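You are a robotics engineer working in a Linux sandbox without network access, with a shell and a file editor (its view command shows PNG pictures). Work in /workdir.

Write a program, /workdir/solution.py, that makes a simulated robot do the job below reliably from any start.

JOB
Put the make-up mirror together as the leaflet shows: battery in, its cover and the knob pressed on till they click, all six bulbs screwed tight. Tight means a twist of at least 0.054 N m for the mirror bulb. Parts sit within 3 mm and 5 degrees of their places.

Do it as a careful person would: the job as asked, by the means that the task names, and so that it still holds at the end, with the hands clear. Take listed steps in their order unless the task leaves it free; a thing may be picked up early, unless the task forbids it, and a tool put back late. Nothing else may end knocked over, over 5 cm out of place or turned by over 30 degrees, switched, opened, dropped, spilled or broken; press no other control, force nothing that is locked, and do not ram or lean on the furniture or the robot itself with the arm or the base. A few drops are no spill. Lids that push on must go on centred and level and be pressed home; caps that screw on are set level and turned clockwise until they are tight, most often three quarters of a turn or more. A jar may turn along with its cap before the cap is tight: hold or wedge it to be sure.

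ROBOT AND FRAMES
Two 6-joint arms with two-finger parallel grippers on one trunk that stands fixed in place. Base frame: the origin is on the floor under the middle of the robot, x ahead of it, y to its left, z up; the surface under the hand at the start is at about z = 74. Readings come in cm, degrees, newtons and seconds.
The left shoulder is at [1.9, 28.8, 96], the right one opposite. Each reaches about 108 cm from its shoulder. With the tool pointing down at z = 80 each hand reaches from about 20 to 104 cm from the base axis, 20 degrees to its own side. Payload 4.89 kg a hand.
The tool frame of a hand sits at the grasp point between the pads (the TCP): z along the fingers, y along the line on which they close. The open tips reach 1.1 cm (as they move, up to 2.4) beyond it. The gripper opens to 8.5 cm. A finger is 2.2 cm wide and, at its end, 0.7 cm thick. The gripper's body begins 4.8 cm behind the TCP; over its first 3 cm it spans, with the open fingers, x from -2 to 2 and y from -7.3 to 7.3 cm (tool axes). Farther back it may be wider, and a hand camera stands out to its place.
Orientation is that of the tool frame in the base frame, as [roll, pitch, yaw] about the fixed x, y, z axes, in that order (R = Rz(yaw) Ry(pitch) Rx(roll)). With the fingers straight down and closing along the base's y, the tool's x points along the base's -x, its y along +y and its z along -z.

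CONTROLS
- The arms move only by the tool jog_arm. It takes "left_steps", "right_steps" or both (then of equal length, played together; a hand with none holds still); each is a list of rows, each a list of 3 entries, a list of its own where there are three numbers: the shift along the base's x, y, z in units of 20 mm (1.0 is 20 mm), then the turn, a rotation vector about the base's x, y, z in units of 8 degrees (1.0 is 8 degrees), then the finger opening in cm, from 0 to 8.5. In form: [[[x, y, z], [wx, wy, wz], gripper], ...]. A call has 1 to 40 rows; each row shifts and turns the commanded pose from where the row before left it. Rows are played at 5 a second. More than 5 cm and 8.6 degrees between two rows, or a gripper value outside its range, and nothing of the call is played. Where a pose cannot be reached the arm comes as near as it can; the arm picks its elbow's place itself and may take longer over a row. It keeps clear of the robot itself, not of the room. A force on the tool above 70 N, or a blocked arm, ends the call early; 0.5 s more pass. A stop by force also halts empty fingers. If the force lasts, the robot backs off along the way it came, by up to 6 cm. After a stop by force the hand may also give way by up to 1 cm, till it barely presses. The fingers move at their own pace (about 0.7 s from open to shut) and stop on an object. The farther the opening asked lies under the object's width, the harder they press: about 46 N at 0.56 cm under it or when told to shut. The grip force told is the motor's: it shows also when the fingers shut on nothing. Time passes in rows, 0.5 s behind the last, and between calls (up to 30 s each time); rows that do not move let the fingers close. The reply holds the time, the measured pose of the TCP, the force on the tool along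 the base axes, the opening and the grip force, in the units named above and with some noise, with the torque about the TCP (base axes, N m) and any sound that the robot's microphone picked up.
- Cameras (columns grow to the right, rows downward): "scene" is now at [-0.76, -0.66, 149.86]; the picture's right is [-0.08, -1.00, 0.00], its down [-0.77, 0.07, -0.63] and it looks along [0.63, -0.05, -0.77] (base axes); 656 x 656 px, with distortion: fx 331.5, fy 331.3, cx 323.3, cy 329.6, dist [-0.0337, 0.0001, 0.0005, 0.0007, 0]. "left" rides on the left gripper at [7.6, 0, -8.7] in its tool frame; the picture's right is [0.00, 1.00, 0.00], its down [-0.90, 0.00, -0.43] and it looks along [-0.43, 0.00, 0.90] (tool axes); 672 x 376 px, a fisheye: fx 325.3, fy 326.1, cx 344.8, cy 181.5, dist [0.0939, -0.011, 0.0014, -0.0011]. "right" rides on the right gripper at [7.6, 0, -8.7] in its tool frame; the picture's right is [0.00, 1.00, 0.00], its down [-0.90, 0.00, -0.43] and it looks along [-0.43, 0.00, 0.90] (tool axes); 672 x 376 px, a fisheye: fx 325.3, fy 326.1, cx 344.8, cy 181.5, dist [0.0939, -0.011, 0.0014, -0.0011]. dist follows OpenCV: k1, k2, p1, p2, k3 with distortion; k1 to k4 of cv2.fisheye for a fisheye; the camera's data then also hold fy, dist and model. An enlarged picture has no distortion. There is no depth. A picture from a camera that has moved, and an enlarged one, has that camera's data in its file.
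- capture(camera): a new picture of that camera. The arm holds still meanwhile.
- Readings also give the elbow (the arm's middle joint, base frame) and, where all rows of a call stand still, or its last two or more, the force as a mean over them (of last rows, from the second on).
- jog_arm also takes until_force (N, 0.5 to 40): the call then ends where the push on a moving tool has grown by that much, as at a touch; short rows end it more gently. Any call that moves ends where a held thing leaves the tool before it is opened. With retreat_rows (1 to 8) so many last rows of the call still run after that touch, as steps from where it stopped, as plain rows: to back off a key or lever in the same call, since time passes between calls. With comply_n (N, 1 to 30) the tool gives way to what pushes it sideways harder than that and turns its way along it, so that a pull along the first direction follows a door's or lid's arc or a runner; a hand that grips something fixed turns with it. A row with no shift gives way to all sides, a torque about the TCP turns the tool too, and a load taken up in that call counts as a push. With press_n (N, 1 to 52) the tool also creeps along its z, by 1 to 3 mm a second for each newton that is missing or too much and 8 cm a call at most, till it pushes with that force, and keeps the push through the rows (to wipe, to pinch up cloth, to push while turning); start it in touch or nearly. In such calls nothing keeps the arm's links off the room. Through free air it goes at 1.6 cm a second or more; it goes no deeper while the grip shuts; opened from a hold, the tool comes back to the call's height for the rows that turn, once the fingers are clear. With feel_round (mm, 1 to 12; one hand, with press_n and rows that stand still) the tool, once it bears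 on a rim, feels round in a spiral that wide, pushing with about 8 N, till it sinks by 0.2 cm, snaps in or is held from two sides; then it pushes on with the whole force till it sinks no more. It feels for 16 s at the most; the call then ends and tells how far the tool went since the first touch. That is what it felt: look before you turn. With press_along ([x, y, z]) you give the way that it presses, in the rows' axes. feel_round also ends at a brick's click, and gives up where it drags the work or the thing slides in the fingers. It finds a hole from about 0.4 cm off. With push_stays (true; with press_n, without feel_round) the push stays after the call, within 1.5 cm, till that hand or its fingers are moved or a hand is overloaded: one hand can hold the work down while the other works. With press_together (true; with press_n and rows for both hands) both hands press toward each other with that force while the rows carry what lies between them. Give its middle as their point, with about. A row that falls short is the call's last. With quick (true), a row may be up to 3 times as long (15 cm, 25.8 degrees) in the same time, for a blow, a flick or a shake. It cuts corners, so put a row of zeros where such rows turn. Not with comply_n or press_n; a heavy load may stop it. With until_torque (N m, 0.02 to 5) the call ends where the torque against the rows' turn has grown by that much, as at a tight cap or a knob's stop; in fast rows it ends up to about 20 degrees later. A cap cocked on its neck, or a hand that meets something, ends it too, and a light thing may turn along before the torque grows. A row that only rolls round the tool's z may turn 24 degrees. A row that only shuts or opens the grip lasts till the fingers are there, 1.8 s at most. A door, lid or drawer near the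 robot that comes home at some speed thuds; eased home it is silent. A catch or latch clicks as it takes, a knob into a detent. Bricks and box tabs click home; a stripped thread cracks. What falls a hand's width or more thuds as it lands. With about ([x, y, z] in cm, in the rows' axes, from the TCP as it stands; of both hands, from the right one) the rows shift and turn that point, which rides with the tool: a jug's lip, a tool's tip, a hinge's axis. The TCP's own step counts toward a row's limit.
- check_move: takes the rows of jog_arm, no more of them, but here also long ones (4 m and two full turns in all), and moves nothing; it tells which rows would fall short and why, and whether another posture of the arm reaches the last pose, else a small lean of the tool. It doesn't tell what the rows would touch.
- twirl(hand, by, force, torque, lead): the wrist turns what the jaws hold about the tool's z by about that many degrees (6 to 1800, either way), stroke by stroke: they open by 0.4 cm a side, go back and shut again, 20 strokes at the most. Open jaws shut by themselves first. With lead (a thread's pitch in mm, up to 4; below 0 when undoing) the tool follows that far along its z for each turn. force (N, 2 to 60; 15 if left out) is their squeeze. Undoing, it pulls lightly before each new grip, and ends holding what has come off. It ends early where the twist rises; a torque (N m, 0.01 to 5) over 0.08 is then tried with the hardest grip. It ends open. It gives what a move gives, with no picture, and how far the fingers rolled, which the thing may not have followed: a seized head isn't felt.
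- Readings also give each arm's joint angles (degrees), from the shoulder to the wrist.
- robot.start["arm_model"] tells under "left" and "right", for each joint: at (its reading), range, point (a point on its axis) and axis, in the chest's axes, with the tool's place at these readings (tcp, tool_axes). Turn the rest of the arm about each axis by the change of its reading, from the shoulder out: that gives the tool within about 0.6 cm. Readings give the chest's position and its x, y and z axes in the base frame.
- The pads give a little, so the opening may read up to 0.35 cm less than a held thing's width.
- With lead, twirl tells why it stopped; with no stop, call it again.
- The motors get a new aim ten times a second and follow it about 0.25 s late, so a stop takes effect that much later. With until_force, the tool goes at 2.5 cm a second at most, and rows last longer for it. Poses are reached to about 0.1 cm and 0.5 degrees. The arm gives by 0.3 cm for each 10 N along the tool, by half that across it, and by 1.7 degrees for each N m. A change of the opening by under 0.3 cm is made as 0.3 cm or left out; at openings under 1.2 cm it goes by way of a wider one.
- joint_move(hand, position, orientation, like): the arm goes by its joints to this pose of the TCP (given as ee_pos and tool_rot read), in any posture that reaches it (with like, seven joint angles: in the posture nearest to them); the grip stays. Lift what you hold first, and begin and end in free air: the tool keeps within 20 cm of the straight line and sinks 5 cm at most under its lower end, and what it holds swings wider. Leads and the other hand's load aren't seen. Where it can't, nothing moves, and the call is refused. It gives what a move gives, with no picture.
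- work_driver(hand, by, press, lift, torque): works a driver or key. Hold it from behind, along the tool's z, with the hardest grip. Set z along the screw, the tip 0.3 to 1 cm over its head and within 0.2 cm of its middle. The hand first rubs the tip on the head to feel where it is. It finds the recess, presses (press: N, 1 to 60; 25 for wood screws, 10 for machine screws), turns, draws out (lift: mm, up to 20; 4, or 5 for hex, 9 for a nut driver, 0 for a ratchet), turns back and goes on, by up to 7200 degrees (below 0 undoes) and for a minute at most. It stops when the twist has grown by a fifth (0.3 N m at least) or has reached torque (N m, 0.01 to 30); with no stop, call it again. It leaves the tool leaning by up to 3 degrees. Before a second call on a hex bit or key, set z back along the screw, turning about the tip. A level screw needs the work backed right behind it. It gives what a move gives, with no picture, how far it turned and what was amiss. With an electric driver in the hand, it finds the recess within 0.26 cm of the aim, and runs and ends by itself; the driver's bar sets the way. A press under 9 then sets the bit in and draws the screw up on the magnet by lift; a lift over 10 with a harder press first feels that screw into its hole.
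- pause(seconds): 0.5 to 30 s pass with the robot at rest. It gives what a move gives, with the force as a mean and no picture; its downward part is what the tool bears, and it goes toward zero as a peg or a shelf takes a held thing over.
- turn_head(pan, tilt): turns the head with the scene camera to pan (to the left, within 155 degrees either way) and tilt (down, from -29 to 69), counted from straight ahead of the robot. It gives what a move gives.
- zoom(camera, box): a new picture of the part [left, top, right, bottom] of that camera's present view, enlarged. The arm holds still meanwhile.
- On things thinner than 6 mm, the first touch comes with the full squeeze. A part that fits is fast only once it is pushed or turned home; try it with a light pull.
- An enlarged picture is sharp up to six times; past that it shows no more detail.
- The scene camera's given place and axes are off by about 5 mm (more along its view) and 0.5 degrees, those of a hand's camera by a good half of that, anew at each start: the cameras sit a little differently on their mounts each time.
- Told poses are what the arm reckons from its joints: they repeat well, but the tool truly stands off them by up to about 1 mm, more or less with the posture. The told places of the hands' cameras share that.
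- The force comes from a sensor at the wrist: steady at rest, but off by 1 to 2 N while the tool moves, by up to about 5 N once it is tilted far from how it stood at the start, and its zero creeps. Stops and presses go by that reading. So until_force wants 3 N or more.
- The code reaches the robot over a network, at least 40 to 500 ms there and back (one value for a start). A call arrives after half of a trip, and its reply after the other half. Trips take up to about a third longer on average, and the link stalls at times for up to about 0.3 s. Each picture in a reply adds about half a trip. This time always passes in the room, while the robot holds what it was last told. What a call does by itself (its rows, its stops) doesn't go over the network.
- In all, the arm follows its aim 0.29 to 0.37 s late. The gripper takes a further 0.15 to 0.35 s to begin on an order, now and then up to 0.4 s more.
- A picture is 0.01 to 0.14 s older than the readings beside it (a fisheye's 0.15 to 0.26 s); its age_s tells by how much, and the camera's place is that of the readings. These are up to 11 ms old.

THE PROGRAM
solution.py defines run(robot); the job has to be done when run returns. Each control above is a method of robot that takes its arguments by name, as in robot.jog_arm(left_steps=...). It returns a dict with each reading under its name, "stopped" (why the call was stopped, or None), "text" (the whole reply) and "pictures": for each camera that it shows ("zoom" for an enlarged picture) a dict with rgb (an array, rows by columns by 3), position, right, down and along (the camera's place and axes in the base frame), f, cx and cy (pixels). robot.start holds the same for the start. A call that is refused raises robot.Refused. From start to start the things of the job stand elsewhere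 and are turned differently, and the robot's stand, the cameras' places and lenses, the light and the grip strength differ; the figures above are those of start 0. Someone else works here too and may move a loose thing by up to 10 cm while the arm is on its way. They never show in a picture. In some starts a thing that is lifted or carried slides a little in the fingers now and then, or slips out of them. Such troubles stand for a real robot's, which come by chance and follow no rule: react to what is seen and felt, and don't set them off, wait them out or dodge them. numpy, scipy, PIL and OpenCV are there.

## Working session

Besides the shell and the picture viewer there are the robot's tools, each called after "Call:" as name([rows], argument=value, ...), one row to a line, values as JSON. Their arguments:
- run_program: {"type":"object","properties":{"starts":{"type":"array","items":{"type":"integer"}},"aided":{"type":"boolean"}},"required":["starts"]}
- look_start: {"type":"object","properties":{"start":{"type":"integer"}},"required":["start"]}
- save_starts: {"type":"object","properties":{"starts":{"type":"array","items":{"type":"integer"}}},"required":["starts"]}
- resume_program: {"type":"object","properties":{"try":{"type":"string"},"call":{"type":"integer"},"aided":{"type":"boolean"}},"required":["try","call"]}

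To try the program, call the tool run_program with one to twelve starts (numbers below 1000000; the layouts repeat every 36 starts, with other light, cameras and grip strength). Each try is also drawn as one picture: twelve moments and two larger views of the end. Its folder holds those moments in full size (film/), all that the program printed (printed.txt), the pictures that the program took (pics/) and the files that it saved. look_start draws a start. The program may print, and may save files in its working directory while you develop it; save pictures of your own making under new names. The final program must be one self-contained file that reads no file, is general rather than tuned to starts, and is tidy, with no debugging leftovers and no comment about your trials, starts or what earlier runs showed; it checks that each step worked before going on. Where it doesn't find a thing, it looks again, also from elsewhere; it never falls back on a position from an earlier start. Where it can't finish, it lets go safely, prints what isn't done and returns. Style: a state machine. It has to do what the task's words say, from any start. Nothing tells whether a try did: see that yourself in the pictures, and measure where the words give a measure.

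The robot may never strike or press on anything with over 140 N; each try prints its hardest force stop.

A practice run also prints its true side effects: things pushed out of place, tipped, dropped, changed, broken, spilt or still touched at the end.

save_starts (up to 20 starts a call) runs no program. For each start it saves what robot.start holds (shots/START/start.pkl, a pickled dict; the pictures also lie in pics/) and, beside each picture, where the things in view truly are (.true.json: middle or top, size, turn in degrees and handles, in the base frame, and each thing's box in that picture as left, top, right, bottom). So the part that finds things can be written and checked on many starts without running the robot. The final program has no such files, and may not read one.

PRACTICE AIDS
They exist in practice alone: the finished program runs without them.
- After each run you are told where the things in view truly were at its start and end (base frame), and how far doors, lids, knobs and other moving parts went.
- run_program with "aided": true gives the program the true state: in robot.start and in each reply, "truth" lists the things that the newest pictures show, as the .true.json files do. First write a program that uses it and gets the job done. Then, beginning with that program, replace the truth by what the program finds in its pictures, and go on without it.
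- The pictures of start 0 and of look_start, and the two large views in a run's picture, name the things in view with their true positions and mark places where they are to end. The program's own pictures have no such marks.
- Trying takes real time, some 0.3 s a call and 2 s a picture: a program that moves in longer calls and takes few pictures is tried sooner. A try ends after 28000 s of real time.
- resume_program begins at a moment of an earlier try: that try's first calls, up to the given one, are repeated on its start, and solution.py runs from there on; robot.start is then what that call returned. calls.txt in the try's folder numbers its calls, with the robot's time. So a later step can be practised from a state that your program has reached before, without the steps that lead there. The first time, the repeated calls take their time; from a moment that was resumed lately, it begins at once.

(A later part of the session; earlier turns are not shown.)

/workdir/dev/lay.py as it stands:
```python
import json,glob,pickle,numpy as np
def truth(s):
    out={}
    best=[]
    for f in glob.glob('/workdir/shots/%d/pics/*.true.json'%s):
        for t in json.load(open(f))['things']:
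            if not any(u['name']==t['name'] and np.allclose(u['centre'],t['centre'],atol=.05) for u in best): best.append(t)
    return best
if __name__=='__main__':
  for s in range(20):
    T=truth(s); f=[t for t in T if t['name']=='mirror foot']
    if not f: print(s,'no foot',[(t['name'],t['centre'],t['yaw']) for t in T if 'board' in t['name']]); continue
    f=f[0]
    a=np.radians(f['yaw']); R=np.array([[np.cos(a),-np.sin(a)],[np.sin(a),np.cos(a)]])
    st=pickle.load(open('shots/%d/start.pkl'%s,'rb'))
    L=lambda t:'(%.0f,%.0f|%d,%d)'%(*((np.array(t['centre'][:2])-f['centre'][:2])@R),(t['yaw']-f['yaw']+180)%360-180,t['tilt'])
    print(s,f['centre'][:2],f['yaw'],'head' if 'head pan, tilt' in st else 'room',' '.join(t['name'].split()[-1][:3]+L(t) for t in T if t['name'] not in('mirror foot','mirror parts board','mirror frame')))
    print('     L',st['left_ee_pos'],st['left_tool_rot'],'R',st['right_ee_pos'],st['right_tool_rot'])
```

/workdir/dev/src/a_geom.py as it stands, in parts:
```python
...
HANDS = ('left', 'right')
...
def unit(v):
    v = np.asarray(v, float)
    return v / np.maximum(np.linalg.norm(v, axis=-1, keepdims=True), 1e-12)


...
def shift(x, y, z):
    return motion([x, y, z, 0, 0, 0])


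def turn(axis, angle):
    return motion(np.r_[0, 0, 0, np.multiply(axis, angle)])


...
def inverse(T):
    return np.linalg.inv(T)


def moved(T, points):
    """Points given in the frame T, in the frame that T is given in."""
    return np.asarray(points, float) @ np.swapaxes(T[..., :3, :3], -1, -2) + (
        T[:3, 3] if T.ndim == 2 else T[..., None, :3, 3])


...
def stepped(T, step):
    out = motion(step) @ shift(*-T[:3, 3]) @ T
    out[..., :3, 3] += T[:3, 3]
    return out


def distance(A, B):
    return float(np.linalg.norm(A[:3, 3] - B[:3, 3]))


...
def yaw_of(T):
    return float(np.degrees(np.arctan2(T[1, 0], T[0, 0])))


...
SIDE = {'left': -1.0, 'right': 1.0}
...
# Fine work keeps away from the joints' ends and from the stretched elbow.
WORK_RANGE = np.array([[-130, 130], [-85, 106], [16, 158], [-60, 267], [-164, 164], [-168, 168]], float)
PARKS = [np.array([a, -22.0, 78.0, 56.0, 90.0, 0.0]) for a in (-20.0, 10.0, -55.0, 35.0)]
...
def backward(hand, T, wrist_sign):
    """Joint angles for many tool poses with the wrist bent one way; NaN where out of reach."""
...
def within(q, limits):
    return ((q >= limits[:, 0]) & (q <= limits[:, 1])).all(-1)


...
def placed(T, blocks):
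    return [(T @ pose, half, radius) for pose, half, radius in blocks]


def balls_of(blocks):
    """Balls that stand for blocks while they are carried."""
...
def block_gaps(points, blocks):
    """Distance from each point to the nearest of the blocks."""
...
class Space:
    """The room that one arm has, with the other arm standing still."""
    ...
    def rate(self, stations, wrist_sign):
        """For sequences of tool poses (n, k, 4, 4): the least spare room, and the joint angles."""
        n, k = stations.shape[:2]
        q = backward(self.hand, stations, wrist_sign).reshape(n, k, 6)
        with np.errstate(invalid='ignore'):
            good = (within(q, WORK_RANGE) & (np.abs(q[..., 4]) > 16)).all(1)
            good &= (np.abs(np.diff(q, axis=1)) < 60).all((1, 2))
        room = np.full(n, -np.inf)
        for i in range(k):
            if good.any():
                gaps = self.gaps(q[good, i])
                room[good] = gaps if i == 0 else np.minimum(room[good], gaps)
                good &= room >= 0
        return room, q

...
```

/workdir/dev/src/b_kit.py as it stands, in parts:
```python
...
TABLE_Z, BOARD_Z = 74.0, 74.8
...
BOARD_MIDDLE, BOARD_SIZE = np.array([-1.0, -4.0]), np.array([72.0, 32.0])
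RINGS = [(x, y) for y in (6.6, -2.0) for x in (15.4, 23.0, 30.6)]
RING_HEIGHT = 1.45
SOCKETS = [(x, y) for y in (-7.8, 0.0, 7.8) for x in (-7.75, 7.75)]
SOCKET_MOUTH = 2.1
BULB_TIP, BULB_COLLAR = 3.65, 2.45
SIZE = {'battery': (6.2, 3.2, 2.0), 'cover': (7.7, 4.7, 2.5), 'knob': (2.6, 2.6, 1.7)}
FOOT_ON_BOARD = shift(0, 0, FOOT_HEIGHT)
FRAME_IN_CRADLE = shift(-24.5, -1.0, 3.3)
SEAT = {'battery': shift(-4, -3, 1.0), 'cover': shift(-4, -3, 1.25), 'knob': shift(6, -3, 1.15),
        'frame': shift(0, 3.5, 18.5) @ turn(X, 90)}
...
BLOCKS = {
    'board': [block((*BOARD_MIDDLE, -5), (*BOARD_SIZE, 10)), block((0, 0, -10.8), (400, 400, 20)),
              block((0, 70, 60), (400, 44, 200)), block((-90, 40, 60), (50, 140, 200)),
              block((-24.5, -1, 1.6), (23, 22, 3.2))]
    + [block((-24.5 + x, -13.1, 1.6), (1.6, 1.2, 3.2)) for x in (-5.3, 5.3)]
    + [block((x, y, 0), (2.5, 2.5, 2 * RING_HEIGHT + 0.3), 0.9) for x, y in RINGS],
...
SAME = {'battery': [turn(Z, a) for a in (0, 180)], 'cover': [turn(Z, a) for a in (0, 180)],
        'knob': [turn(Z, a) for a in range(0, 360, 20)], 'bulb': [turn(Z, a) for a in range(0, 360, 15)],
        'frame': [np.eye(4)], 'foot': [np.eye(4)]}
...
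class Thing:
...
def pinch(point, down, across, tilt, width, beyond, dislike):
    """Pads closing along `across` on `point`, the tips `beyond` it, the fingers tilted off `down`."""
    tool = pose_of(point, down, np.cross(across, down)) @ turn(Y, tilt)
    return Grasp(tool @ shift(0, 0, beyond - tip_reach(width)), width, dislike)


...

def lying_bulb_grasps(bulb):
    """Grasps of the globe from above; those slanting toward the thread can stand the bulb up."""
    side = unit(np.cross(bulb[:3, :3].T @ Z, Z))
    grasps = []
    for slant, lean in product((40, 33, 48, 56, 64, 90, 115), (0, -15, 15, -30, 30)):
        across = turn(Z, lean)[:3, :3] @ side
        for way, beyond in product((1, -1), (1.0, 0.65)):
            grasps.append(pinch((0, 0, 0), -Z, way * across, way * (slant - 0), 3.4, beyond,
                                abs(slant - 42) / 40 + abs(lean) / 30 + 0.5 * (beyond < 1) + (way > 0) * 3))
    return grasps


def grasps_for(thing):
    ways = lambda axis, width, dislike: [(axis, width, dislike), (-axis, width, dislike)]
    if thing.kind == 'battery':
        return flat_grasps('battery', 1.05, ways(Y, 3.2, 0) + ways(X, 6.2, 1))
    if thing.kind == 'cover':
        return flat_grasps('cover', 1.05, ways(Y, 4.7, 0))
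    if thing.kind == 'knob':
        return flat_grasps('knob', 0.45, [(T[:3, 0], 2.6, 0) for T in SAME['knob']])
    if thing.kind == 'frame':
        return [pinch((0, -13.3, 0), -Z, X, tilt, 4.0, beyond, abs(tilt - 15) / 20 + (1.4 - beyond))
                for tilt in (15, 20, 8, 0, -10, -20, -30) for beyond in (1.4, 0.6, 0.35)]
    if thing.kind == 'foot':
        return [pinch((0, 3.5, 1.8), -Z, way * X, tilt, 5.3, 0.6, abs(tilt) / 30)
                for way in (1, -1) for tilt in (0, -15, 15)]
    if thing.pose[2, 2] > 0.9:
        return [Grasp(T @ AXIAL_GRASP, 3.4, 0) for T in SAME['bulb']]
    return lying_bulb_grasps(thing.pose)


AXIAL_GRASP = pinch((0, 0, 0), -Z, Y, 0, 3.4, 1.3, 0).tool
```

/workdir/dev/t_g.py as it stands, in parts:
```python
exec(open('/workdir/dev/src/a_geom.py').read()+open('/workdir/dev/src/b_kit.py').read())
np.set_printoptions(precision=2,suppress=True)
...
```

```bash
cd /workdir/dev/src && python3 - <<'E'
s=open('b_kit.py').read()
i=s.index('def lying_bulb_grasps'); j=s.index('def grasps_for')
s=s[:i]+'''def lying_bulb_grasps(bulb):
    """Grasps of the globe from above; those slanting toward the thread can stand the bulb up."""
    side = unit(np.cross(bulb[2, :3], Z))
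    grasps = []
    for slant, lean, beyond in product((40, 32, 48, 56, 64, 90, 115), (0, -15, 15, -30, 30), (1.0, 0.65)):
        across = turn(Z, lean)[:3, :3] @ side
        dislike = abs(slant - 42) / 40 + abs(lean) / 30 + (1 - beyond)
        grasps.append(pinch((0, 0, 0), -Z, across, -slant, 3.4, beyond, dislike))
        if slant > 50:
            grasps.append(pinch((0, 0, 0), -Z, -across, slant, 3.4, beyond, dislike + 2))
    return grasps


'''+s[j:]
s=s.replace("pinch((0, -13.3, 0), -Z, X, tilt, 4.0","pinch((0, -13.3, 0), -Z, X, -tilt, 4.0")
open('b_kit.py','w').write(s)
E
cat > c_plan.py <<'E'


# ---------------------------------------------------------------- choosing arm, grasp and posture

JAW_PLAY = 1.5          # how much wider than a part the jaws open
LOOK_BACK = 5.5         # how far behind a grasp the hand stops to look
LIFT = 2.5
FRAME_DROPS = (0.3, 0.9, 1.5)   # heights over its seat at which the frame may be let go


@dataclass
class Goal:
    """Where a part is to go: its pose when let go, and how far above that it is lined up."""
    pose: np.ndarray
    place: object = None
    hover: float = 2.0
    dislike: float = 0.0


@dataclass
class Transfer:
    hand: str
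    park: np.ndarray
    grasp: Grasp
    pick_sign: float
    goal: Goal
    put_sign: float
    cost: float


@dataclass
class Screwing:
    hand: str
    park: np.ndarray
    sign: float
    rolls: tuple        # the range of the last joint in which the hand is clear
    room: float


def opening_for(grasp):
    return min(grasp.width + JAW_PLAY, 8.5)


def pick_stations(tools):
    return np.stack([tools, tools @ shift(0, 0, -2.5), tools @ shift(0, 0, -LOOK_BACK)], 1)


def put_stations(tools, hover):
    raised = tools.copy()
    raised[:, 2, 3] += hover
    return np.stack([tools, raised, tools @ shift(0, 0, -3.5)], 1)


def socket_pose(frame, index):
    """Pose of a bulb whose tip just reaches the socket's mouth."""
    return frame @ shift(*SOCKETS[index], SOCKET_MOUTH + BULB_TIP)


class Scene:
    """What is known of the things on the table, and what the arms can do among them."""

    def __init__(self):
        self.things = []

    def every(self, kind):
        return [thing for thing in self.things if thing.kind == kind]

    def one(self, kind):
        return next(iter(self.every(kind)), None)

    def blocks(self, *without):
        return [b for thing in self.things if thing not in without for b in placed(thing.pose, BLOCKS[thing.kind])]

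    def ring_pose(self, index):
        return self.one('board').pose @ shift(*RINGS[index], RING_HEIGHT + BULB_COLLAR)

    def free_rings(self):
        taken = [bulb.place for bulb in self.every('bulb')]
        return [i for i in range(len(RINGS)) if ('ring', i) not in taken
                and self.has_room('bulb', self.ring_pose(i), 0.2, self.one('board'))]

    def has_room(self, kind, pose, gap, *without):
        balls = balls_of(placed(pose, BLOCKS[kind]))
        return (block_gaps(balls[:, :3], self.blocks(*without)) - balls[:, 3]).min() > gap

    def seat_goals(self, thing):
        seat = self.one('foot').pose @ SEAT[thing.kind]
        if thing.kind == 'frame':
            return [Goal(shift(0, 0, drop) @ seat, 'seat', 4.8 - drop, drop) for drop in FRAME_DROPS]
        return [Goal(seat @ T, 'seat', 2.6) for T in SAME[thing.kind]]

    def ring_goals(self, rings):
        return [Goal(self.ring_pose(i) @ T, ('ring', i), 2.2) for i in rings for T in SAME['bulb']]

    def postures(self, hand, park, blocks, opening, stations):
        """Best spare room, wrist sign and first joint angles for each sequence of tool poses."""
        space = Space(hand, blocks, park, opening)
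        room, q = space.rate(stations, 1.0)
        sign = np.ones(len(room))
        rest = np.flatnonzero(room < 0)
        if len(rest):
            room[rest], q[rest] = space.rate(stations[rest], -1.0)
            sign[rest] = -1
        return room, sign, q[:, 0]

    def transfer(self, thing, goals, hands=HANDS, source=None, parks=PARKS[:1], grasps=None):
        """The best way for one hand to take a thing to one of the goals, or None."""
        source = thing.pose if source is None else source
        grasps = grasps or grasps_for(Thing(thing.kind, source))
        blocks = self.blocks(thing)
        best = None
        for park, hand, width in product(parks, hands, sorted({grasp.width for grasp in grasps})):
            if best and park is not best.park:
                break
            group = [grasp for grasp in grasps if grasp.width == width]
            opening = opening_for(group[0])
            tools = np.array([grasp.tool for grasp in group])
            room, sign, q = self.postures(hand, park, blocks, opening, pick_stations(source @ tools))
            cost = np.array([grasp.dislike for grasp in group]) + strain(room, sign, q)
            order = [i for i in np.argsort(cost) if room[i] >= 0]
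            for first in range(0, len(order), 6):
                if best and best.cost < cost[order[first]] + 0.3:
                    break
                pairs = list(product(order[first:first + 6], goals))
                index = np.array([i for i, _ in pairs])
                puts = np.array([goal.pose for _, goal in pairs]) @ tools[index]
                stations = put_stations(puts, np.array([goal.hover for _, goal in pairs]))
                put_room, put_sign, put_q = self.postures(hand, park, blocks, opening, stations)
                total = (cost[index] + strain(put_room, put_sign, put_q) + [goal.dislike for _, goal in pairs]
                         + np.nan_to_num(np.abs(put_q - q[index])) @ np.array([3, 3, 3, 2, 2, 1.5]) / 1000)
                k = int(np.argmin(total))
                if np.isfinite(total[k]) and (best is None or total[k] < best.cost):
                    best = Transfer(hand, park, group[index[k]], sign[index[k]], pairs[k][1], put_sign[k], total[k])
        return best

    def resting_places(self, thing):
        """Free level places on the board and the table, each with the part turned in several ways."""
        board = self.one('board').pose
        height, lying = {'bulb': (1.7, turn(X, 90)), 'frame': (0.9, np.eye(4))}.get(
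            thing.kind, (SIZE.get(thing.kind, (0, 0, 0))[2] / 2, np.eye(4)))
        outline = balls_of(placed(lying, BLOCKS[thing.kind]))[:, :3]
        spots = [(x, y, 0) for x in range(-10, 31, 8) for y in (-14, -10.5)]
        spots += [(x, y, TABLE_Z - BOARD_Z) for x in (41, 48) for y in range(-12, 19, 7)]
        for (x, y, z), angle in product(spots, range(0, 360, 45)):
            pose = shift(x, y, z + height) @ turn(Z, angle) @ lying
            points = moved(shift(x, y, 0) @ turn(Z, angle), outline)[:, :2]
            on_board = (np.abs(points - BOARD_MIDDLE) < BOARD_SIZE / 2 - 0.5).all()
            if (on_board if z == 0 else points[:, 0].min() > 36.5) and self.has_room(
                    thing.kind, board @ shift(0, 0, 1.0) @ pose, 0.5, thing):
                yield board @ pose

    def relay(self, thing, goals, hands=HANDS):
        """A transfer to a resting place from which one of the hands can take the thing to a goal."""
        places = sorted(self.resting_places(thing), key=lambda pose: distance(pose, thing.pose))
        grasps = grasps_for(thing)
        for first in range(0, len(places), 16):
            batch = [Goal(pose) for pose in places[first:first + 16]]
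            if thing.kind == 'bulb':
                batch = [Goal(aligned_roll(goal.pose, thing.pose)) for goal in batch]
            while batch:
                step = self.transfer(thing, batch, grasps=grasps)
                if step is None:
                    break
                if self.transfer(thing, goals, hands, source=step.goal.pose):
                    return step
                batch = [goal for goal in batch if goal is not step.goal]
        return None

    def screwing(self, frame, index, hands=HANDS, parks=PARKS):
        """The hand and posture with the most room to turn a bulb into a socket, or None."""
        rolls = np.arange(-165, 166, 15.0)
        bulb = socket_pose(frame, index)
        others = [thing for thing in self.every('bulb') if thing.place == ('socket', index)]
        blocks = self.blocks(self.one('frame'), *others) + placed(frame, BLOCKS['frame'])
        options = []
        for park, hand, sign in product(parks, hands, (-1.0, 1.0)):
            if options and options[-1].room > 1.5 and park is not options[-1].park:
                break
            tool = bulb @ AXIAL_GRASP
            now = backward(hand, tool, sign)[0, 5]
            if np.isnan(now):
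                continue
            tools = np.array([tool @ turn(Z, SIDE[hand] * (roll - now)) for roll in rolls])
            stations = np.stack([tools @ shift(0, 0, z) for z in (-2.0, 0.0, 1.2)], 1)
            room, _ = Space(hand, blocks, park, 3.4 + JAW_PLAY).rate(stations, sign)
            runs = [run for run in np.split(np.arange(len(rolls)), np.flatnonzero(np.diff(room >= 0)) + 1)
                    if room[run[0]] >= 0 and len(run) >= 9]
            if runs:
                run = max(runs, key=len)
                options.append(Screwing(hand, park, sign, (rolls[run[0]], rolls[run[-1]]), len(run) / 12))
                options.sort(key=lambda option: option.room)
        return options[-1] if options else None


def aligned_roll(pose, bulb):
    """The pose of a lying bulb, rolled so that the same side stays on top as on `bulb`."""
    rolled = [np.degrees(np.arctan2(T[2, 1], T[2, 0])) for T in (pose, bulb)]
    return pose @ turn(Z, rolled[0] - rolled[1])


def strain(room, sign, q):
    """How little a posture is liked: for lack of room, a flipped wrist or a stretched elbow."""
    cost = 3 * np.clip(0.4 - room, 0, 0.4) + 0.3 * (sign < 0) + np.clip(40 - np.nan_to_num(q[:, 2]), 0, 40) / 30
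    return np.where(room >= 0, cost, np.inf)
E
cat > /workdir/dev/truthscene.py <<'E'
def scene_from_truth(T):
    sc=Scene(); by=lambda n:[t for t in T if t['name']==n]
    P=lambda t:shift(*t['centre'])@turn(Z,t['yaw'])
    fr=by('mirror frame')[0]
    board=P(fr)@shift(24.5,4.5,-3.9) if not by('mirror foot') else P(by('mirror foot')[0])@shift(0,0,-2.6)
    sc.things+=[Thing('board',board),Thing('foot',board@FOOT_ON_BOARD),Thing('frame',board@FRAME_IN_CRADLE)]
    lf=by('mirror leaflet')
    sc.things.append(Thing('leaflet',P(lf[0])@shift(0,0,-13.3) if lf else board@shift(-2,26.5,-.8)))
    for n,k in (('mirror battery','battery'),('battery cover','cover'),('dimmer knob','knob')):
        for t in by(n):
            p=P(t)
            if t['tilt']>2:
                c=(inverse(board)@p)[:3,3]; d=np.abs(c[:2]-BOARD_MIDDLE)-BOARD_SIZE/2; i=np.argmax(d); o=np.zeros(3); o[i]=np.sign(c[i]-BOARD_MIDDLE[i]); o=board[:3,:3]@o
                p=stepped(p,np.r_[0,0,0,np.cross(Z,o)*t['tilt']])
            sc.things.append(Thing(k,p))
    for t in by('mirror bulb'):
        p=P(t)@turn(X,t['tilt'])@shift(0,0,.9); th=Thing('bulb',p)
        if t['tilt']<10: th.place=('ring',int(np.argmin([distance(sc.ring_pose(i),p) for i in range(6)])))
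        sc.things.append(th)
    return sc
E
cat > /workdir/dev/t_plan.py <<'E'
import sys,time; sys.path.insert(0,'/workdir/dev')
for f in ('src/a_geom.py','src/b_kit.py','src/c_plan.py','truthscene.py'): exec(open('/workdir/dev/'+f).read())
from lay import truth
np.set_printoptions(precision=1,suppress=True)
def desc(t): return 'NONE' if t is None else '%s%+d%+d c%.1f d%.1f'%(t.hand[0],t.pick_sign,t.put_sign,t.cost,t.grasp.dislike)
for s in eval(sys.argv[1]):
    sc=scene_from_truth(truth(s)); t0=time.time(); out=[]
    print(s,sc.one('foot').pose[:2,3],round(yaw_of(sc.one('foot').pose)))
    def do(th,goals,**k):
        t=sc.transfer(th,goals,**k)
        d=desc(t)
        if t is None:
            t=sc.relay(th,goals); d='relay '+desc(t)
            if t:
                th.pose=t.goal.pose; d+=str((inverse(sc.one('board').pose)@th.pose)[:2,3]); t=sc.transfer(th,goals); d+=' then '+desc(t)
        if t: th.pose=t.goal.pose; th.place=t.goal.place
        return d
    for k in ('battery','cover','knob'):
        th=sc.one(k)
        if th: out.append(k+' '+do(th,sc.seat_goals(th)))
    print('   ',' | '.join(out),'%.1fs'%(time.time()-t0)); t0=time.time(); out=[]
    for b in sorted(sc.every('bulb'),key=lambda b:distance(b.pose,sc.one('foot').pose)):
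        if b.place is None: out.append(do(b,sc.ring_goals(sc.free_rings()))+' '+str(b.place and b.place[1]))
    print('   ',' | '.join(out),'%.1fs'%(time.time()-t0)); t0=time.time()
    fr=sc.one('frame'); d=do(fr,sc.seat_goals(fr),parks=PARKS); up=sc.one('foot').pose@SEAT['frame']
    print('    frame',d,'drop %.1f'%(fr.pose[2,3]-up[2,3]),'%.1fs'%(time.time()-t0)); t0=time.time(); fr.pose=up
    o=[sc.screwing(up,i) for i in range(6)]
    print('    screw',['NONE' if a is None else '%s%+d p%d %d..%d'%(a.hand[0],a.sign,a.park[0],*a.rolls) for a in o],'%.1fs'%(time.time()-t0))
E
cd /workdir && python3 dev/t_plan.py "range(20)"
```

```text
0 [79.6  2.5] -135
    battery l+1+1 c0.2 d0.0 | cover l+1+1 c0.3 d0.0 | knob r+1+1 c0.2 d0.0 0.3s
    l+1+1 c0.6 d0.1 0 | relay l+1+1 c3.1 d2.0[ 14.  -10.5] then r+1+1 c0.6 d0.1 3 | relay l+1+1 c2.8 d2.0[ 22.  -10.5] then r+1+1 c0.6 d0.1 4 | r+1+1 c0.3 d0.1 1 | l+1+1 c4.8 d3.4 5 | r+1+1 c0.4 d0.1 2 2.5s
    frame l+1+1 c1.4 d0.2 drop 0.3 0.0s
    screw ['l-1 p-20 -165..165', 'l-1 p-20 -165..165', 'l+1 p-20 -165..165', 'l+1 p-20 -165..165', 'l+1 p-20 -165..165', 'l+1 p-20 -165..165'] 0.1s
1 [90.2 13.1] -135
    battery l+1+1 c0.3 d0.0 | cover l+1+1 c0.6 d0.0 | knob l+1+1 c0.2 d0.0 0.2s
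    l+1+1 c3.5 d2.5 1 | r+1+1 c4.8 d3.4 3 | relay NONE None | l+1+1 c5.5 d3.4 0 | r+1+1 c4.8 d3.4 5 | l+1+1 c0.6 d0.1 2 0.9s
    frame relay l+1+1 c2.8 d2.3[ 48. -12.] then l+1+1 c2.3 d1.3 drop 0.3 0.2s
    screw ['l-1 p-20 -165..165', 'l-1 p-20 -165..165', 'l+1 p-20 -165..165', 'l+1 p-20 -165..165', 'l+1 p-20 -165..165', 'l+1 p-20 -165..165'] 0.1s
2 [49.5 13. ] -90
    battery l+1+1 c0.1 d0.0 | cover l+1+1 c0.3 d0.0 | knob l+1+1 c0.2 d0.0 0.3s
    l+1+1 c0.8 d0.1 0 | r+1+1 c1.3 d0.1 5 | relay l+1+1 c2.2 d1.5[41.  9.] then r+1+1 c0.6 d0.1 2 | l+1+1 c0.6 d0.1 3 | relay l+1+1 c1.3 d1.2[41.  9.] then l+1+1 c0.7 d0.1 4 | r+1+1 c0.7 d0.1 1 2.6s
    frame r+1+1 c1.3 d0.2 drop 0.3 0.0s
    screw ['l-1 p-20 -165..165', 'l-1 p35 -165..0', 'l-1 p-20 -165..165', 'l-1 p35 -165..0', 'l-1 p-20 -165..165', 'l+1 p35 0..165'] 0.5s
3 [83.1 20.1] -135
    battery l+1+1 c0.2 d0.0 | cover l+1+1 c1.0 d0.4 | knob l+1+1 c0.1 d0.0 0.2s
    relay l+1+1 c2.6 d1.8[ -2.  -10.5] then l+1+1 c0.7 d0.3 5 | l+1+1 c4.9 d3.4 3 | r+1+1 c0.6 d0.1 1 | l+1+1 c0.6 d0.1 4 | r+1+1 c0.6 d0.1 0 | relay l+1+1 c4.7 d2.7[41. -5.] then r+1+1 c0.6 d0.1 2 1.9s
    frame l+1-1 c1.7 d0.0 drop 0.3 0.0s
    screw ['l-1 p-20 -165..165', 'l-1 p-20 -165..165', 'l+1 p-20 -165..165', 'l+1 p-20 -165..165', 'l+1 p-20 -165..165', 'l+1 p-20 -165..165'] 0.1s
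4 [83.1 13.1] -135
    battery l+1+1 c0.2 d0.0 | cover l+1+1 c0.4 d0.0 | knob r+1+1 c0.4 d0.0 0.3s
    relay l+1+1 c2.4 d2.0[  6.  -10.5] then l+1+1 c0.7 d0.3 2 | relay l+1+1 c3.0 d2.0[ 14.  -10.5] then l+1+1 c0.6 d0.1 4 | r+1+1 c1.2 d0.1 3 | r+1+1 c0.6 d0.1 5 | l+1+1 c1.3 d0.5 1 | relay l+1+1 c1.9 d1.5[ 41. -12.] then r+1+1 c0.6 d0.1 0 2.2s
    frame l+1-1 c1.7 d0.0 drop 0.3 0.0s
    screw ['l-1 p-20 -165..165', 'l-1 p-20 -165..165', 'l+1 p-20 -165..165', 'l+1 p-20 -165..165', 'l+1 p-20 -165..165', 'l+1 p-20 -165..165'] 0.1s
5 [83.1  6. ] -135
    battery l+1+1 c0.5 d0.0 | cover l+1+1 c0.3 d0.0 | knob l+1+1 c0.2 d0.0 0.2s
    relay NONE None | l+1+1 c0.6 d0.1 3 | r+1+1 c0.6 d0.1 1 | r+1+1 c0.7 d0.1 5 | l+1+1 c0.6 d0.1 4 | l+1+1 c0.3 d0.1 2 1.5s
    frame l+1-1 c2.6 d1.1 drop 0.3 0.0s
    screw ['l-1 p-20 -165..165', 'l-1 p-20 -165..165', 'l+1 p-20 -165..165', 'l+1 p-20 -165..165', 'l+1 p-20 -165..165', 'l+1 p-20 -165..165'] 0.1s
6 [44.5 18. ] -90
    battery l+1+1 c0.2 d0.0 | cover l+1+1 c0.3 d0.0 | knob l-1-1 c3.0 d1.1 0.2s
    relay NONE None | l+1+1 c0.5 d0.1 2 | r+1+1 c3.9 d2.9 3 | r+1+1 c4.8 d3.4 5 | r+1+1 c0.7 d0.1 1 | r+1+1 c0.7 d0.1 4 1.2s
    frame l+1-1 c1.7 d0.0 drop 0.3 0.0s
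    screw ['NONE', 'l-1 p35 -165..0', 'NONE', 'l-1 p35 -165..0', 'l-1 p-20 -165..165', 'l-1 p35 -165..0'] 0.4s
7 [83.1 13.1] -135
    battery l+1+1 c0.4 d0.0 | cover l+1+1 c0.7 d0.4 | knob l+1+1 c0.1 d0.0 0.2s
    l+1+1 c0.8 d0.3 4 | l+1+1 c0.6 d0.1 1 | relay NONE None | r+1+1 c0.7 d0.3 5 | relay l+1+1 c2.3 d2.0[41. -5.] then r+1+1 c0.6 d0.1 0 | l+1+1 c5.1 d3.4 3 1.4s
    frame l+1-1 c1.7 d0.0 drop 0.3 0.0s
    screw ['l-1 p-20 -165..165', 'l-1 p-20 -165..165', 'l+1 p-20 -165..165', 'l+1 p-20 -165..165', 'l+1 p-20 -165..165', 'l+1 p-20 -165..165'] 0.1s
8 [79.6  9.5] -135
    battery l+1+1 c0.3 d0.0 | cover l+1+1 c0.3 d0.0 | knob l+1+1 c0.1 d0.0 0.2s
    l+1+1 c0.6 d0.1 5 | l+1+1 c1.1 d0.7 2 | r+1+1 c1.1 d0.2 1 | relay r+1+1 c2.0 d1.8[41. 16.] then r+1+1 c0.6 d0.1 4 | r+1+1 c0.8 d0.3 0 | relay l+1+1 c1.9 d1.8[41.  2.] then r+1+1 c0.8 d0.3 3 2.1s
    frame l+1+1 c1.2 d0.2 drop 0.3 0.0s
    screw ['l-1 p-20 -165..165', 'l-1 p-20 -165..165', 'l+1 p-20 -165..165', 'l+1 p-20 -165..165', 'l+1 p-20 -165..165', 'l+1 p-20 -165..165'] 0.1s
9 [54.5 18. ] -90
    battery l+1+1 c0.2 d0.0 | cover r+1+1 c0.3 d0.0 | knob l+1+1 c0.1 d0.0 0.2s
    relay r+1+1 c2.9 d2.0[-10. -14.] then l-1+1 c1.5 d0.1 0 | r+1+1 c0.6 d0.1 4 | relay r+1+1 c1.3 d1.2[41. 16.] then r+1+1 c0.6 d0.1 1 | r+1+1 c1.9 d0.7 5 | relay l+1+1 c1.9 d1.5[41.  2.] then r+1+1 c0.6 d0.1 2 | r+1+1 c0.7 d0.1 3 3.0s
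    frame l+1-1 c1.6 d0.0 drop 0.3 0.0s
    screw ['l-1 p-20 -165..165', 'l-1 p-20 -165..165', 'l-1 p-20 -165..165', 'l-1 p-20 -165..165', 'l-1 p-20 -165..165', 'l-1 p-20 -165..165'] 0.2s
10 [83.1  6. ] -135
    battery l+1+1 c0.3 d0.0 | cover l+1+1 c0.5 d0.0 | knob l+1+1 c0.2 d0.0 0.2s
    l+1+1 c0.6 d0.1 5 | relay r+1+1 c1.4 d1.2[41. 16.] then r+1+1 c0.7 d0.3 0 | r+1+1 c0.6 d0.1 3 | relay r+1+1 c1.3 d1.2[41. 16.] then r+1+1 c0.7 d0.3 1 | l+1+1 c0.6 d0.1 4 | relay r+1+1 c1.3 d1.2[41. 16.] then r+1+1 c0.6 d0.1 2 2.4s
    frame l+1-1 c2.6 d1.1 drop 0.3 0.0s
    screw ['l-1 p-20 -165..165', 'l-1 p-20 -165..165', 'l+1 p-20 -165..165', 'l+1 p-20 -165..165', 'l+1 p-20 -165..165', 'l+1 p-20 -165..165'] 0.1s
11 [54.5 53. ] -90
    battery l+1+1 c0.3 d0.0 | cover l+1+1 c0.3 d0.0 | knob l+1+1 c0.1 d0.0 0.2s
    l+1+1 c1.5 d0.1 2 | r+1+1 c0.6 d0.1 1 | relay NONE None | l-1-1 c1.4 d0.3 3 | relay NONE None | l+1+1 c0.6 d0.1 5 1.8s
    frame l+1-1 c1.4 d0.0 drop 0.3 0.0s
    screw ['NONE', 'NONE', 'NONE', 'l-1 p-20 -165..165', 'NONE', 'l-1 p-20 -165..165'] 0.1s
12 [83.1  6. ] -135
    battery l+1+1 c0.3 d0.0 | cover l+1+1 c0.3 d0.0 | knob r+1+1 c0.4 d0.0 0.3s
    l+1+1 c0.6 d0.1 3 | relay NONE None | r+1+1 c4.8 d3.4 2 | r+1+1 c0.3 d0.1 5 | r+1+1 c0.7 d0.1 4 1.1s
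    frame l+1-1 c2.6 d1.1 drop 0.3 0.0s
    screw ['l-1 p-20 -165..165', 'l-1 p-20 -165..165', 'l+1 p-20 -165..165', 'l+1 p-20 -165..165', 'l+1 p-20 -165..165', 'l+1 p-20 -165..165'] 0.1s
13 [49.5 58. ] -90
    battery l+1+1 c0.3 d0.0 | cover l+1+1 c0.4 d0.0 | knob l+1+1 c0.2 d0.0 0.2s
    l-1-1 c1.3 d0.3 4 | relay l+1+1 c2.1 d1.5[41.  2.] then l+1+1 c0.6 d0.1 2 | l+1+1 c4.7 d3.4 3 | l+1+1 c0.6 d0.1 5 | r+1+1 c0.5 d0.1 1 | l+1+1 c0.4 d0.1 0 1.8s
    frame l+1-1 c1.3 d0.0 drop 0.3 0.0s
    screw ['NONE', 'NONE', 'NONE', 'NONE', 'NONE', 'NONE'] 0.1s
14 [49.5 58. ] -90
    battery l+1+1 c0.2 d0.0 | cover l+1+1 c0.7 d0.4 | knob l+1+1 c0.1 d0.0 0.2s
    l+1+1 c0.6 d0.1 4 | l+1+1 c4.9 d3.4 1 | relay l+1+1 c2.4 d2.0[ 30.  -10.5] then l+1+1 c0.6 d0.1 0 | r+1+1 c4.9 d3.4 5 | r+1+1 c1.6 d1.2 2 | relay l+1+1 c1.3 d1.2[41. 16.] then l+1+1 c1.2 d0.3 3 1.7s
    frame l+1-1 c1.3 d0.0 drop 0.3 0.0s
    screw ['NONE', 'NONE', 'NONE', 'NONE', 'NONE', 'NONE'] 0.1s
15 [90.2 13.1] -135
    battery l+1+1 c0.4 d0.0 | cover l+1+1 c0.7 d0.4 | knob l+1+1 c0.1 d0.0 0.2s
    relay l+1+1 c1.3 d1.2[-10. -14.] then l+1+1 c4.9 d3.4 4 | relay r+1+1 c4.3 d3.5[ 14.  -10.5] then l+1+1 c0.6 d0.1 5 | relay r+1+1 c1.9 d1.8[ 30.  -10.5] then r+1+1 c0.6 d0.1 2 | relay l+1+1 c1.9 d1.5[41. -5.] then l+1+1 c1.2 d0.7 0 | l+1+1 c0.4 d0.1 1 | r+1+1 c0.7 d0.1 3 3.3s
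    frame relay l+1+1 c2.8 d2.3[ 48. -12.] then l+1+1 c2.3 d1.3 drop 0.3 0.2s
    screw ['l-1 p-20 -165..165', 'l-1 p-20 -165..165', 'l+1 p-20 -165..165', 'l+1 p-20 -165..165', 'l+1 p-20 -165..165', 'l+1 p-20 -165..165'] 0.1s
16 [79.6  2.5] -135
    battery l+1+1 c0.3 d0.0 | cover r+1+1 c1.3 d0.0 | knob l+1+1 c0.2 d0.0 0.2s
    l+1+1 c0.6 d0.1 3 | relay NONE None | r+1+1 c1.8 d0.5 1 | relay l+1+1 c3.1 d2.0[ 30.  -10.5] then r+1+1 c0.7 d0.3 5 | r+1+1 c0.6 d0.1 4 | l+1+1 c0.7 d0.1 2 2.1s
    frame l+1+1 c1.4 d0.2 drop 0.3 0.0s
    screw ['l-1 p-20 -165..165', 'l-1 p-20 -165..165', 'l+1 p-20 -165..165', 'l+1 p-20 -165..165', 'l+1 p-20 -165..165', 'l+1 p-20 -165..165'] 0.1s
17 [44.5 18. ] -90
    battery l+1+1 c0.1 d0.0 | cover l+1+1 c0.3 d0.0 | knob l+1+1 c0.2 d0.0 0.3s
    r+1+1 c0.5 d0.1 2 | relay l+1+1 c2.3 d2.0[ 22.  -10.5] then l+1+1 c0.6 d0.1 4 | r+1+1 c0.6 d0.1 0 | r+1+1 c4.8 d3.4 5 | l+1+1 c1.7 d0.5 1 | l+1+1 c0.3 d0.1 3 2.2s
    frame l+1-1 c1.7 d0.0 drop 0.3 0.0s
    screw ['NONE', 'l-1 p35 -165..0', 'NONE', 'l-1 p35 -165..0', 'l-1 p-20 -165..165', 'l-1 p35 -165..0'] 0.4s
18 [83.1 13.1] -135
    battery l+1+1 c0.3 d0.0 | cover l+1+1 c0.3 d0.0 | knob l+1+1 c0.2 d0.0 0.2sTraceback (most recent call last):
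  File "/workdir/dev/t_plan.py", line 23, in <module>
    if b.place is None: out.append(do(b,sc.ring_goals(sc.free_rings()))+' '+str(b.place and b.place[1]))
                                   ~~^^^^^^^^^^^^^^^^^^^^^^^^^^^^^^^^^^
  File "/workdir/dev/t_plan.py", line 10, in do
    t=sc.transfer(th,goals,**k)
  File "<string>", line 126, in transfer
IndexError: arrays used as indices must be of integer (or boolean) type
```

```bash
cd /workdir && cat > dev/t_p2.py <<'E'
import sys,time; sys.path.insert(0,'/workdir/dev')
for f in ('src/a_geom.py','src/b_kit.py','src/c_plan.py','truthscene.py'): exec(open('/workdir/dev/'+f).read())
from lay import truth
np.set_printoptions(precision=1,suppress=True,linewidth=200)
for fx,fy in ((44.5,18),(44.5,13),(49.5,13),(54.5,53),(49.5,58),(49.5,53),(44.5,58),(44.5,53),(54.5,48)):
    sc=Scene(); board=shift(fx,fy,74.8)@turn(Z,-90)
    sc.things+=[Thing('board',board),Thing('foot',board@FOOT_ON_BOARD),Thing('frame',board@FRAME_IN_CRADLE),Thing('leaflet',board@shift(-2,25,-.8))]
    print('foot',fx,fy)
    if fx==54.5 and fy==53:
        for i in range(6): print(backward('left',socket_pose(board@FOOT_ON_BOARD@SEAT['frame'],i)@AXIAL_GRASP@shift(0,0,-2),-1))
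    for dx,dy in ((0,0),(0,4),(-3,3),(3,3)):
        row=[]
        for a in (-25,-15,0,15,25):
            sc.one('foot').pose=board@FOOT_ON_BOARD@shift(dx,dy,0)@turn(Z,a); up=sc.one('foot').pose@SEAT['frame']
            o=[sc.screwing(up,i) for i in range(6)]
            row.append(''.join('--' if a is None else '%s%d'%(a.hand[0],min(9,(a.rolls[1]-a.rolls[0])//36)) for a in o))
        print('  ',dx,dy,row)
E
python3 dev/t_p2.py
```

```text
foot 44.5 18
   0 0 ['------l9--l9', '--l9--l9--l9', '--l4--l4l9l4', 'r4r5r4r5r4r5', 'r5r9r5r9r5r9']
   0 4 ['--l9l9l9l9l9', '--l9--l9l9l9', 'l9l5l9l5l9l5', 'r4r5r4r5r4r5', 'r9r9r9r9r9r9']
   -3 3 ['------l9l9l9', '--l9--l9--l9', '--l5--l5--l5', 'l5r5l5r5l5r5', 'r5r9r5r9r5r9']
   3 3 ['--l9l9l9l9l9', '--l9--l9l9l9', 'l9l4l9l4l9l4', 'r4r9r4r9r4r9', 'r9r9r9r9r9r9']
foot 44.5 13
   0 0 ['--l9--l9--l9', '--l9--l9l9l9', 'l9l4l9l4l9l4', 'r4r5r4r5r4r5', 'r5r9r5r9r5r9']
   0 4 ['l7l9l9l9l9l9', 'l8l9l9l9l9l9', 'l9l4l9l4l9l4', 'r4r9r4r9r4r9', 'r9r9r9r9r9r9']
   -3 3 ['--l9l9l9l9l9', '--l9--l9l9l9', 'l8l4l9l4l9l4', 'r4r9r4r9r4r9', 'r9r9r9r9r9r9']
   3 3 ['l8l9l9l9l9l9', 'l8l9l9l9l9l9', 'l9r4l9r4l9r4', 'r4r9r4r9r4r9', 'r9r9r9r9r9r9']
foot 49.5 13
   0 0 ['l7l9l9l9l9l9', 'l8l9l9l9l9l9', 'l9l4l9l4l9l4', 'r4r9r4r9r4r9', 'r9r9r9r9r9r9']
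   0 4 ['l7l9l9l9l9l9', 'l8l9l9l9l9l9', 'l9l5l9l5l9l5', 'r5r9r5r9r5r9', 'r9r9r9r9r9r9']
   -3 3 ['l7l9l9l9l9l9', 'l7l9l9l9l9l9', 'l8l5l9l5l9l5', 'r4r9r4r9r4r9', 'r9r9r9r9r9r9']
   3 3 ['l8l9l9l9l9l9', 'l8l9l9l9l9l9', 'l9r4l9r4l9r4', 'r5r9r5r9r5r9', 'r9r9r9r9r9r9']
foot 54.5 53
[[-74.7  21.4 147.4  78.9 -15.3  90. ]]
[[-53.7  18.5 160.9  89.4 -36.3  90. ]]
[[-74.7   3.7 145.   58.7 -15.3  90. ]]
[[-53.7  -9.9 157.2  57.2 -36.3  90. ]]
[[-74.7  -9.3 139.4  40.1 -15.3  90. ]]
[[-53.7 -26.6 149.5  32.9 -36.3  90. ]]
   0 0 ['------------', '------------', '------l9--l9', 'l9l9l9l9l9l9', '--r9l9l9l9r9']
   0 4 ['------------', '------------', 'l9l9l9l9l9l9', 'l9l9l9l9l9l9', 'l9l9l9l9l9l9']
   -3 3 ['------------', '------------', 'l8l9l9l9l9l9', 'l9l9l9l9l9l9', 'l9l9l9l9l9l9']
   3 3 ['------------', '--l9--l9--l9', 'l9l9l9l9l9l9', 'l9l9l9l9l9l9', 'l9r9l9r9l9r9']
foot 49.5 58
   0 0 ['--l9--l6--l9', '------------', '------------', '------------', '------l9--l9']
   0 4 ['------------', '------------', '------l9--l9', 'l9l9l9l9l9l9', '--l9l9l9l9l9']
   -3 3 ['------------', '------------', '------------', 'l9--l9l9l9l9', 'l9l9l9l9l9l9']
   3 3 ['------------', '------------', '------------', '----l9l9l9l9', '--l9--l9l9l9']
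foot 49.5 53
   0 0 ['------------', '------------', '------------', '------------', '--l9--l9--l9']
   0 4 ['------------', '------------', '----------l9', '--l9l9l9l9l9', '--r9--r9l9r9']
   -3 3 ['------------', '------------', '----------l9', 'l9--l9l9l9l9', '--l9--l9l9l9']
   3 3 ['------------', '------------', '------------', '--l9--l9--l9', '--r9--r9--r9']
foot 44.5 58
   0 0 ['l7l3l9--l9--', '------------', '------------', '------------', '------------']
   0 4 ['--l9--l5--l6', '------------', '------------', '------------', '----------l9']
   -3 3 ['--l9--l6--l9', '------------', '------------', '------------', '----------l9']
   3 3 ['--l4--------', '------------', '------------', '------------', '--r5------l9']
foot 44.5 53
   0 0 ['l7--l9--l9--', '------------', '------------', '------------', '--r5--r5--r5']
   0 4 ['------------', '------------', '------------', '------------', '--l9--l9--l9']
   -3 3 ['--l5------l6', '------------', '------------', '------------', '----------l9']
   3 3 ['------------', '------------', '------------', '--r4--r4--r4', '--l9--l9--l9']
foot 54.5 48
   0 0 ['------------', '------------', 'l9--l9--l9l9', '--l9--l9l9l9', '--r9--r9l9r9']
   0 4 ['------------', '--l9--l9--l9', 'l9l9l9l9l9l9', 'l9l9l9l9l9l9', 'l9r9l9r9l9r9']
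   -3 3 ['------------', '------------', 'l8l9l9l9l9l9', 'l9l9l9l9l9l9', 'l9r9l9r9l9r9']
   3 3 ['------------', '--l9--l9--l9', 'l9l9l9l9l9l9', 'l9l9l9l9l9l9', 'l9r9l9r9l9r9']
```

```bash
cd /workdir && python3 - <<'E'
import re
p='dev/src/a_geom.py'; s=open(p).read()
s=s.replace("[16, 158]","[16, 162]").replace("good = (within(q, WORK_RANGE) & (np.abs(q[..., 4]) > 16)).all(1)","good = (within(q, WORK_RANGE) & (np.abs(q[..., 4]) > 7)).all(1)")
open(p,'w').write(s)
p='dev/src/b_kit.py'; s=open(p).read()
s=s.replace("pinch((0, 0, 0), -Z, Y, 0, 3.4, 1.3, 0).tool","pinch((0, 0, 0), -Z, Y, 0, 3.4, 2.0, 0).tool")
open(p,'w').write(s)
p='dev/src/c_plan.py'; s=open(p).read()
s=s.replace("for z in (-2.0, 0.0, 1.2)], 1)","for z in (-1.0, 1.2)], 1)")
s=s.replace("        source = thing.pose if source is None else source\n","        if not goals:\n            return None\n        source = thing.pose if source is None else source\n")
open(p,'w').write(s)
E
sed -i 's/for dx,dy in ((0,0),(0,4),(-3,3),(3,3))/for dx,dy in ((0,0),(0,4.4),(-2,4),(2,4))/; s/(-25,-15,0,15,25)/(-26,-13,0,10,18,26)/' dev/t_p2.py; python3 dev/t_p2.py
```

```text
foot 44.5 18
   0 0 ['--l9--l9--l9', '--l9--l9--l9', 'l9l4l9l4l9l4', 'l5r4l5r4l5r4', 'r4r9r4r9r4r9', 'r5r9r5r9r5r9']
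   0 4.4 ['l7l9l9l9l9l9', 'l8l9l9l9l9l9', 'l9l5l9l5l9l5', 'l9r5l9r5l9r5', 'r5r9r5r9r5r9', 'r9r9r9r9r9r9']
   -2 4 ['l7l9l9l9l9l9', '--l9--l9l9l9', 'l8l5l9l5l9l5', 'l9r4l9r4l9r4', 'r4r9r4r9r4r9', 'r9r9r9r9r9r9']
   2 4 ['l8l9l9l9l9l9', 'l8l9l9l9l9l9', 'l9l5l9l5l9l5', 'l5r5l5r5l5r5', 'r5r9r5r9r5r9', 'r9r9r9r9r9r9']
foot 44.5 13
   0 0 ['l7l9l9l9l9l9', 'l8l9l9l9l9l9', 'l9l4l9l4l9l4', 'l4r5l4r5l4r5', 'r4r9r4r9r4r9', 'r9r9r9r9r9r9']
   0 4.4 ['l7l9l9l9l9l9', 'l8l9l9l9l9l9', 'l9l4l9l4l9l4', 'l5r5l5r5l5r5', 'r5r9r5r9r5r9', 'r9r9r9r9r9r9']
   -2 4 ['l7l9l9l9l9l9', 'l7l9l9l9l9l9', 'l8l5l9l5l9l5', 'l5r5l5r5l5r5', 'r5r9r5r9r5r9', 'r9r9r9r9r9r9']
   2 4 ['l8l9l9l9l9l9', 'l8l9l9l9l9l9', 'l9l4l9l4l9l4', 'r4r5r4r5r4r5', 'r5r9r5r9r5r9', 'r9r9r9r9r9r9']
foot 49.5 13
   0 0 ['l7l9l9l9l9l9', 'l8l9l9l9l9l9', 'l9l4l9l4l9l4', 'l5r5l5r5l5r5', 'r5r9r5r9r5r9', 'r9r9r9r9r9r9']
   0 4.4 ['l7l9l9l9l9l9', 'l8l9l9l9l9l9', 'l9l5l9l5l9l5', 'l5r9l5r9l5r9', 'r9r9r9r9r9r9', 'r9r9r9r9r9r9']
   -2 4 ['l7l9l9l9l9l9', 'l7l9l9l9l9l9', 'l8l5l9l5l9l5', 'l9r9l9r9l9r9', 'r5r9r5r9r5r9', 'r9r9r9r9r9r9']
   2 4 ['l8l9l9l9l9l9', 'l8l9l9l9l9l9', 'l9l5l9l5l9l5', 'l5r9l5r9l5r9', 'r9r9r9r9r9r9', 'r9r9r9r9r9r9']
foot 54.5 53
[[-73.1  21.7 146.6  78.3 -16.9  90. ]]
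[[-51.5  18.6 159.5  88.1 -38.5  90. ]]
[[-73.1   4.4 144.2  58.6 -16.9  90. ]]
[[-51.5  -8.2 156.   57.8 -38.5  90. ]]
[[-73.1  -8.4 138.7  40.3 -16.9  90. ]]
[[-51.5 -24.5 148.6  34.1 -38.5  90. ]]
   0 0 ['------------', '--l9--l9--l9', 'l9l9l9l9l9l9', 'l9l9l9l9l9l9', 'l9l9l9l9l9l9', 'l9l9l9l9l9l9']
   0 4.4 ['------------', 'l8l9l9l9l9l9', 'l9l9l9l9l9l9', 'l9l9l9l9l9l9', 'l9l9l9l9l9l9', 'l9l9l9l9l9l9']
   -2 4 ['------------', 'l7l9l9l9l9l9', 'l8l9l9l9l9l9', 'l9l9l9l9l9l9', 'l9l9l9l9l9l9', 'l9l9l9l9l9l9']
   2 4 ['------------', 'l8l9l9l9l9l9', 'l9l9l9l9l9l9', 'l9l9l9l9l9l9', 'l9l9l9l9l9l9', 'l9r9l9l9l9r9']
foot 49.5 58
   0 0 ['l7l9l9l9l9l9', '------------', '------------', 'l9--l9--l9l9', 'l9l9l9l9l9l9', '--l9--l9l9l9']
   0 4.4 ['------------', '------------', 'l9l9l9l9l9l9', 'l9l9l9l9l9l9', 'l9l9l9l9l9l9', 'l9l9l9l9l9l9']
   -2 4 ['--l9--l9--l9', '------------', 'l8l9l9l9l9l9', 'l9l9l9l9l9l9', 'l9l9l9l9l9l9', 'l9l9l9l9l9l9']
   2 4 ['------------', '------------', 'l9l9l9l9l9l9', 'l9l9l9l9l9l9', 'l9l9l9l9l9l9', 'l9l9l9l9l9l9']
foot 49.5 53
   0 0 ['l7l5l9l5l9l6', '------------', '------------', 'l9--l9--l9--', '--l9--l9--l9', '--r9--r9--r9']
   0 4.4 ['------------', '--l9--l9--l9', 'l9l9l9l9l9l9', 'l9l9l9l9l9l9', 'l9l9l9l9l9l9', 'l9r9l9l9l9r9']
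   -2 4 ['------------', '--l9--l9--l9', 'l8l9l9l9l9l9', 'l9l9l9l9l9l9', 'l9l9l9l9l9l9', 'l9l9l9l9l9l9']
   2 4 ['------------', '--l9--l9--l9', 'l9l9l9l9l9l9', 'l9l9l9l9l9l9', 'l9l9l9l9l9l9', 'l9r9l9r9l9r9']
foot 44.5 58
   0 0 ['l7l4l9--l9l5', 'l8--l9--l9--', '------------', '------------', '------------', '------------']
   0 4.4 ['l7l9l9l9l9l9', '------------', '------------', 'l9--l9--l9--', 'l9--l9--l9l9', '--l9--l9l9l9']
   -2 4 ['l7l9l9l9l9l9', '------------', '------------', 'l9--l9--l9--', 'l9--l9--l9l9', '--l9l9l9l9l9']
   2 4 ['l8l9l9l5l9l6', '------------', '------------', 'l9--l9--l9--', '--------l9l9', '--l9--l9--l9']
foot 44.5 53
   0 0 ['l7--l9--l9--', 'l8--l9--l9--', '------------', '------------', '--r4--r4--r4', '--r5--r5--l9']
   0 4.4 ['l7l5l9l5l9l6', '------------', '------------', 'l9--l9--l9--', '--l9--l9--l9', '--r9--r9--r9']
   -2 4 ['l7l5l9l5l9l6', '------------', '------------', 'l9--l9--l9--', '--------l9l9', '--l9--l9--l9']
   2 4 ['l8l5l9--l9l6', '------------', '------------', '--------l9--', '--l9--l9--l9', '--r9--r9--r9']
foot 54.5 48
   0 0 ['------------', 'l8l9l9l9l9l9', 'l9l9l9l9l9l9', 'l9l9l9l9l9l9', 'l9l9l9l9l9l9', 'l9r9l9r9l9r9']
   0 4.4 ['--l9--l9--l9', 'l8l9l9l9l9l9', 'l9l9l9l9l9l9', 'l9l9l9l9l9l9', 'l9l9l9l9l9l9', 'l9r9l9r9l9r9']
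   -2 4 ['------------', 'l7l9l9l9l9l9', 'l8l9l9l9l9l9', 'l9l9l9l9l9l9', 'l9l9l9l9l9l9', 'l9r9l9r9l9r9']
   2 4 ['--l9--l9--l9', 'l8l9l9l9l9l9', 'l9l9l9l9l9l9', 'l9l9l9l9l9l9', 'l9l9l9l9l9l9', 'l9r9l9r9l9r9']
```

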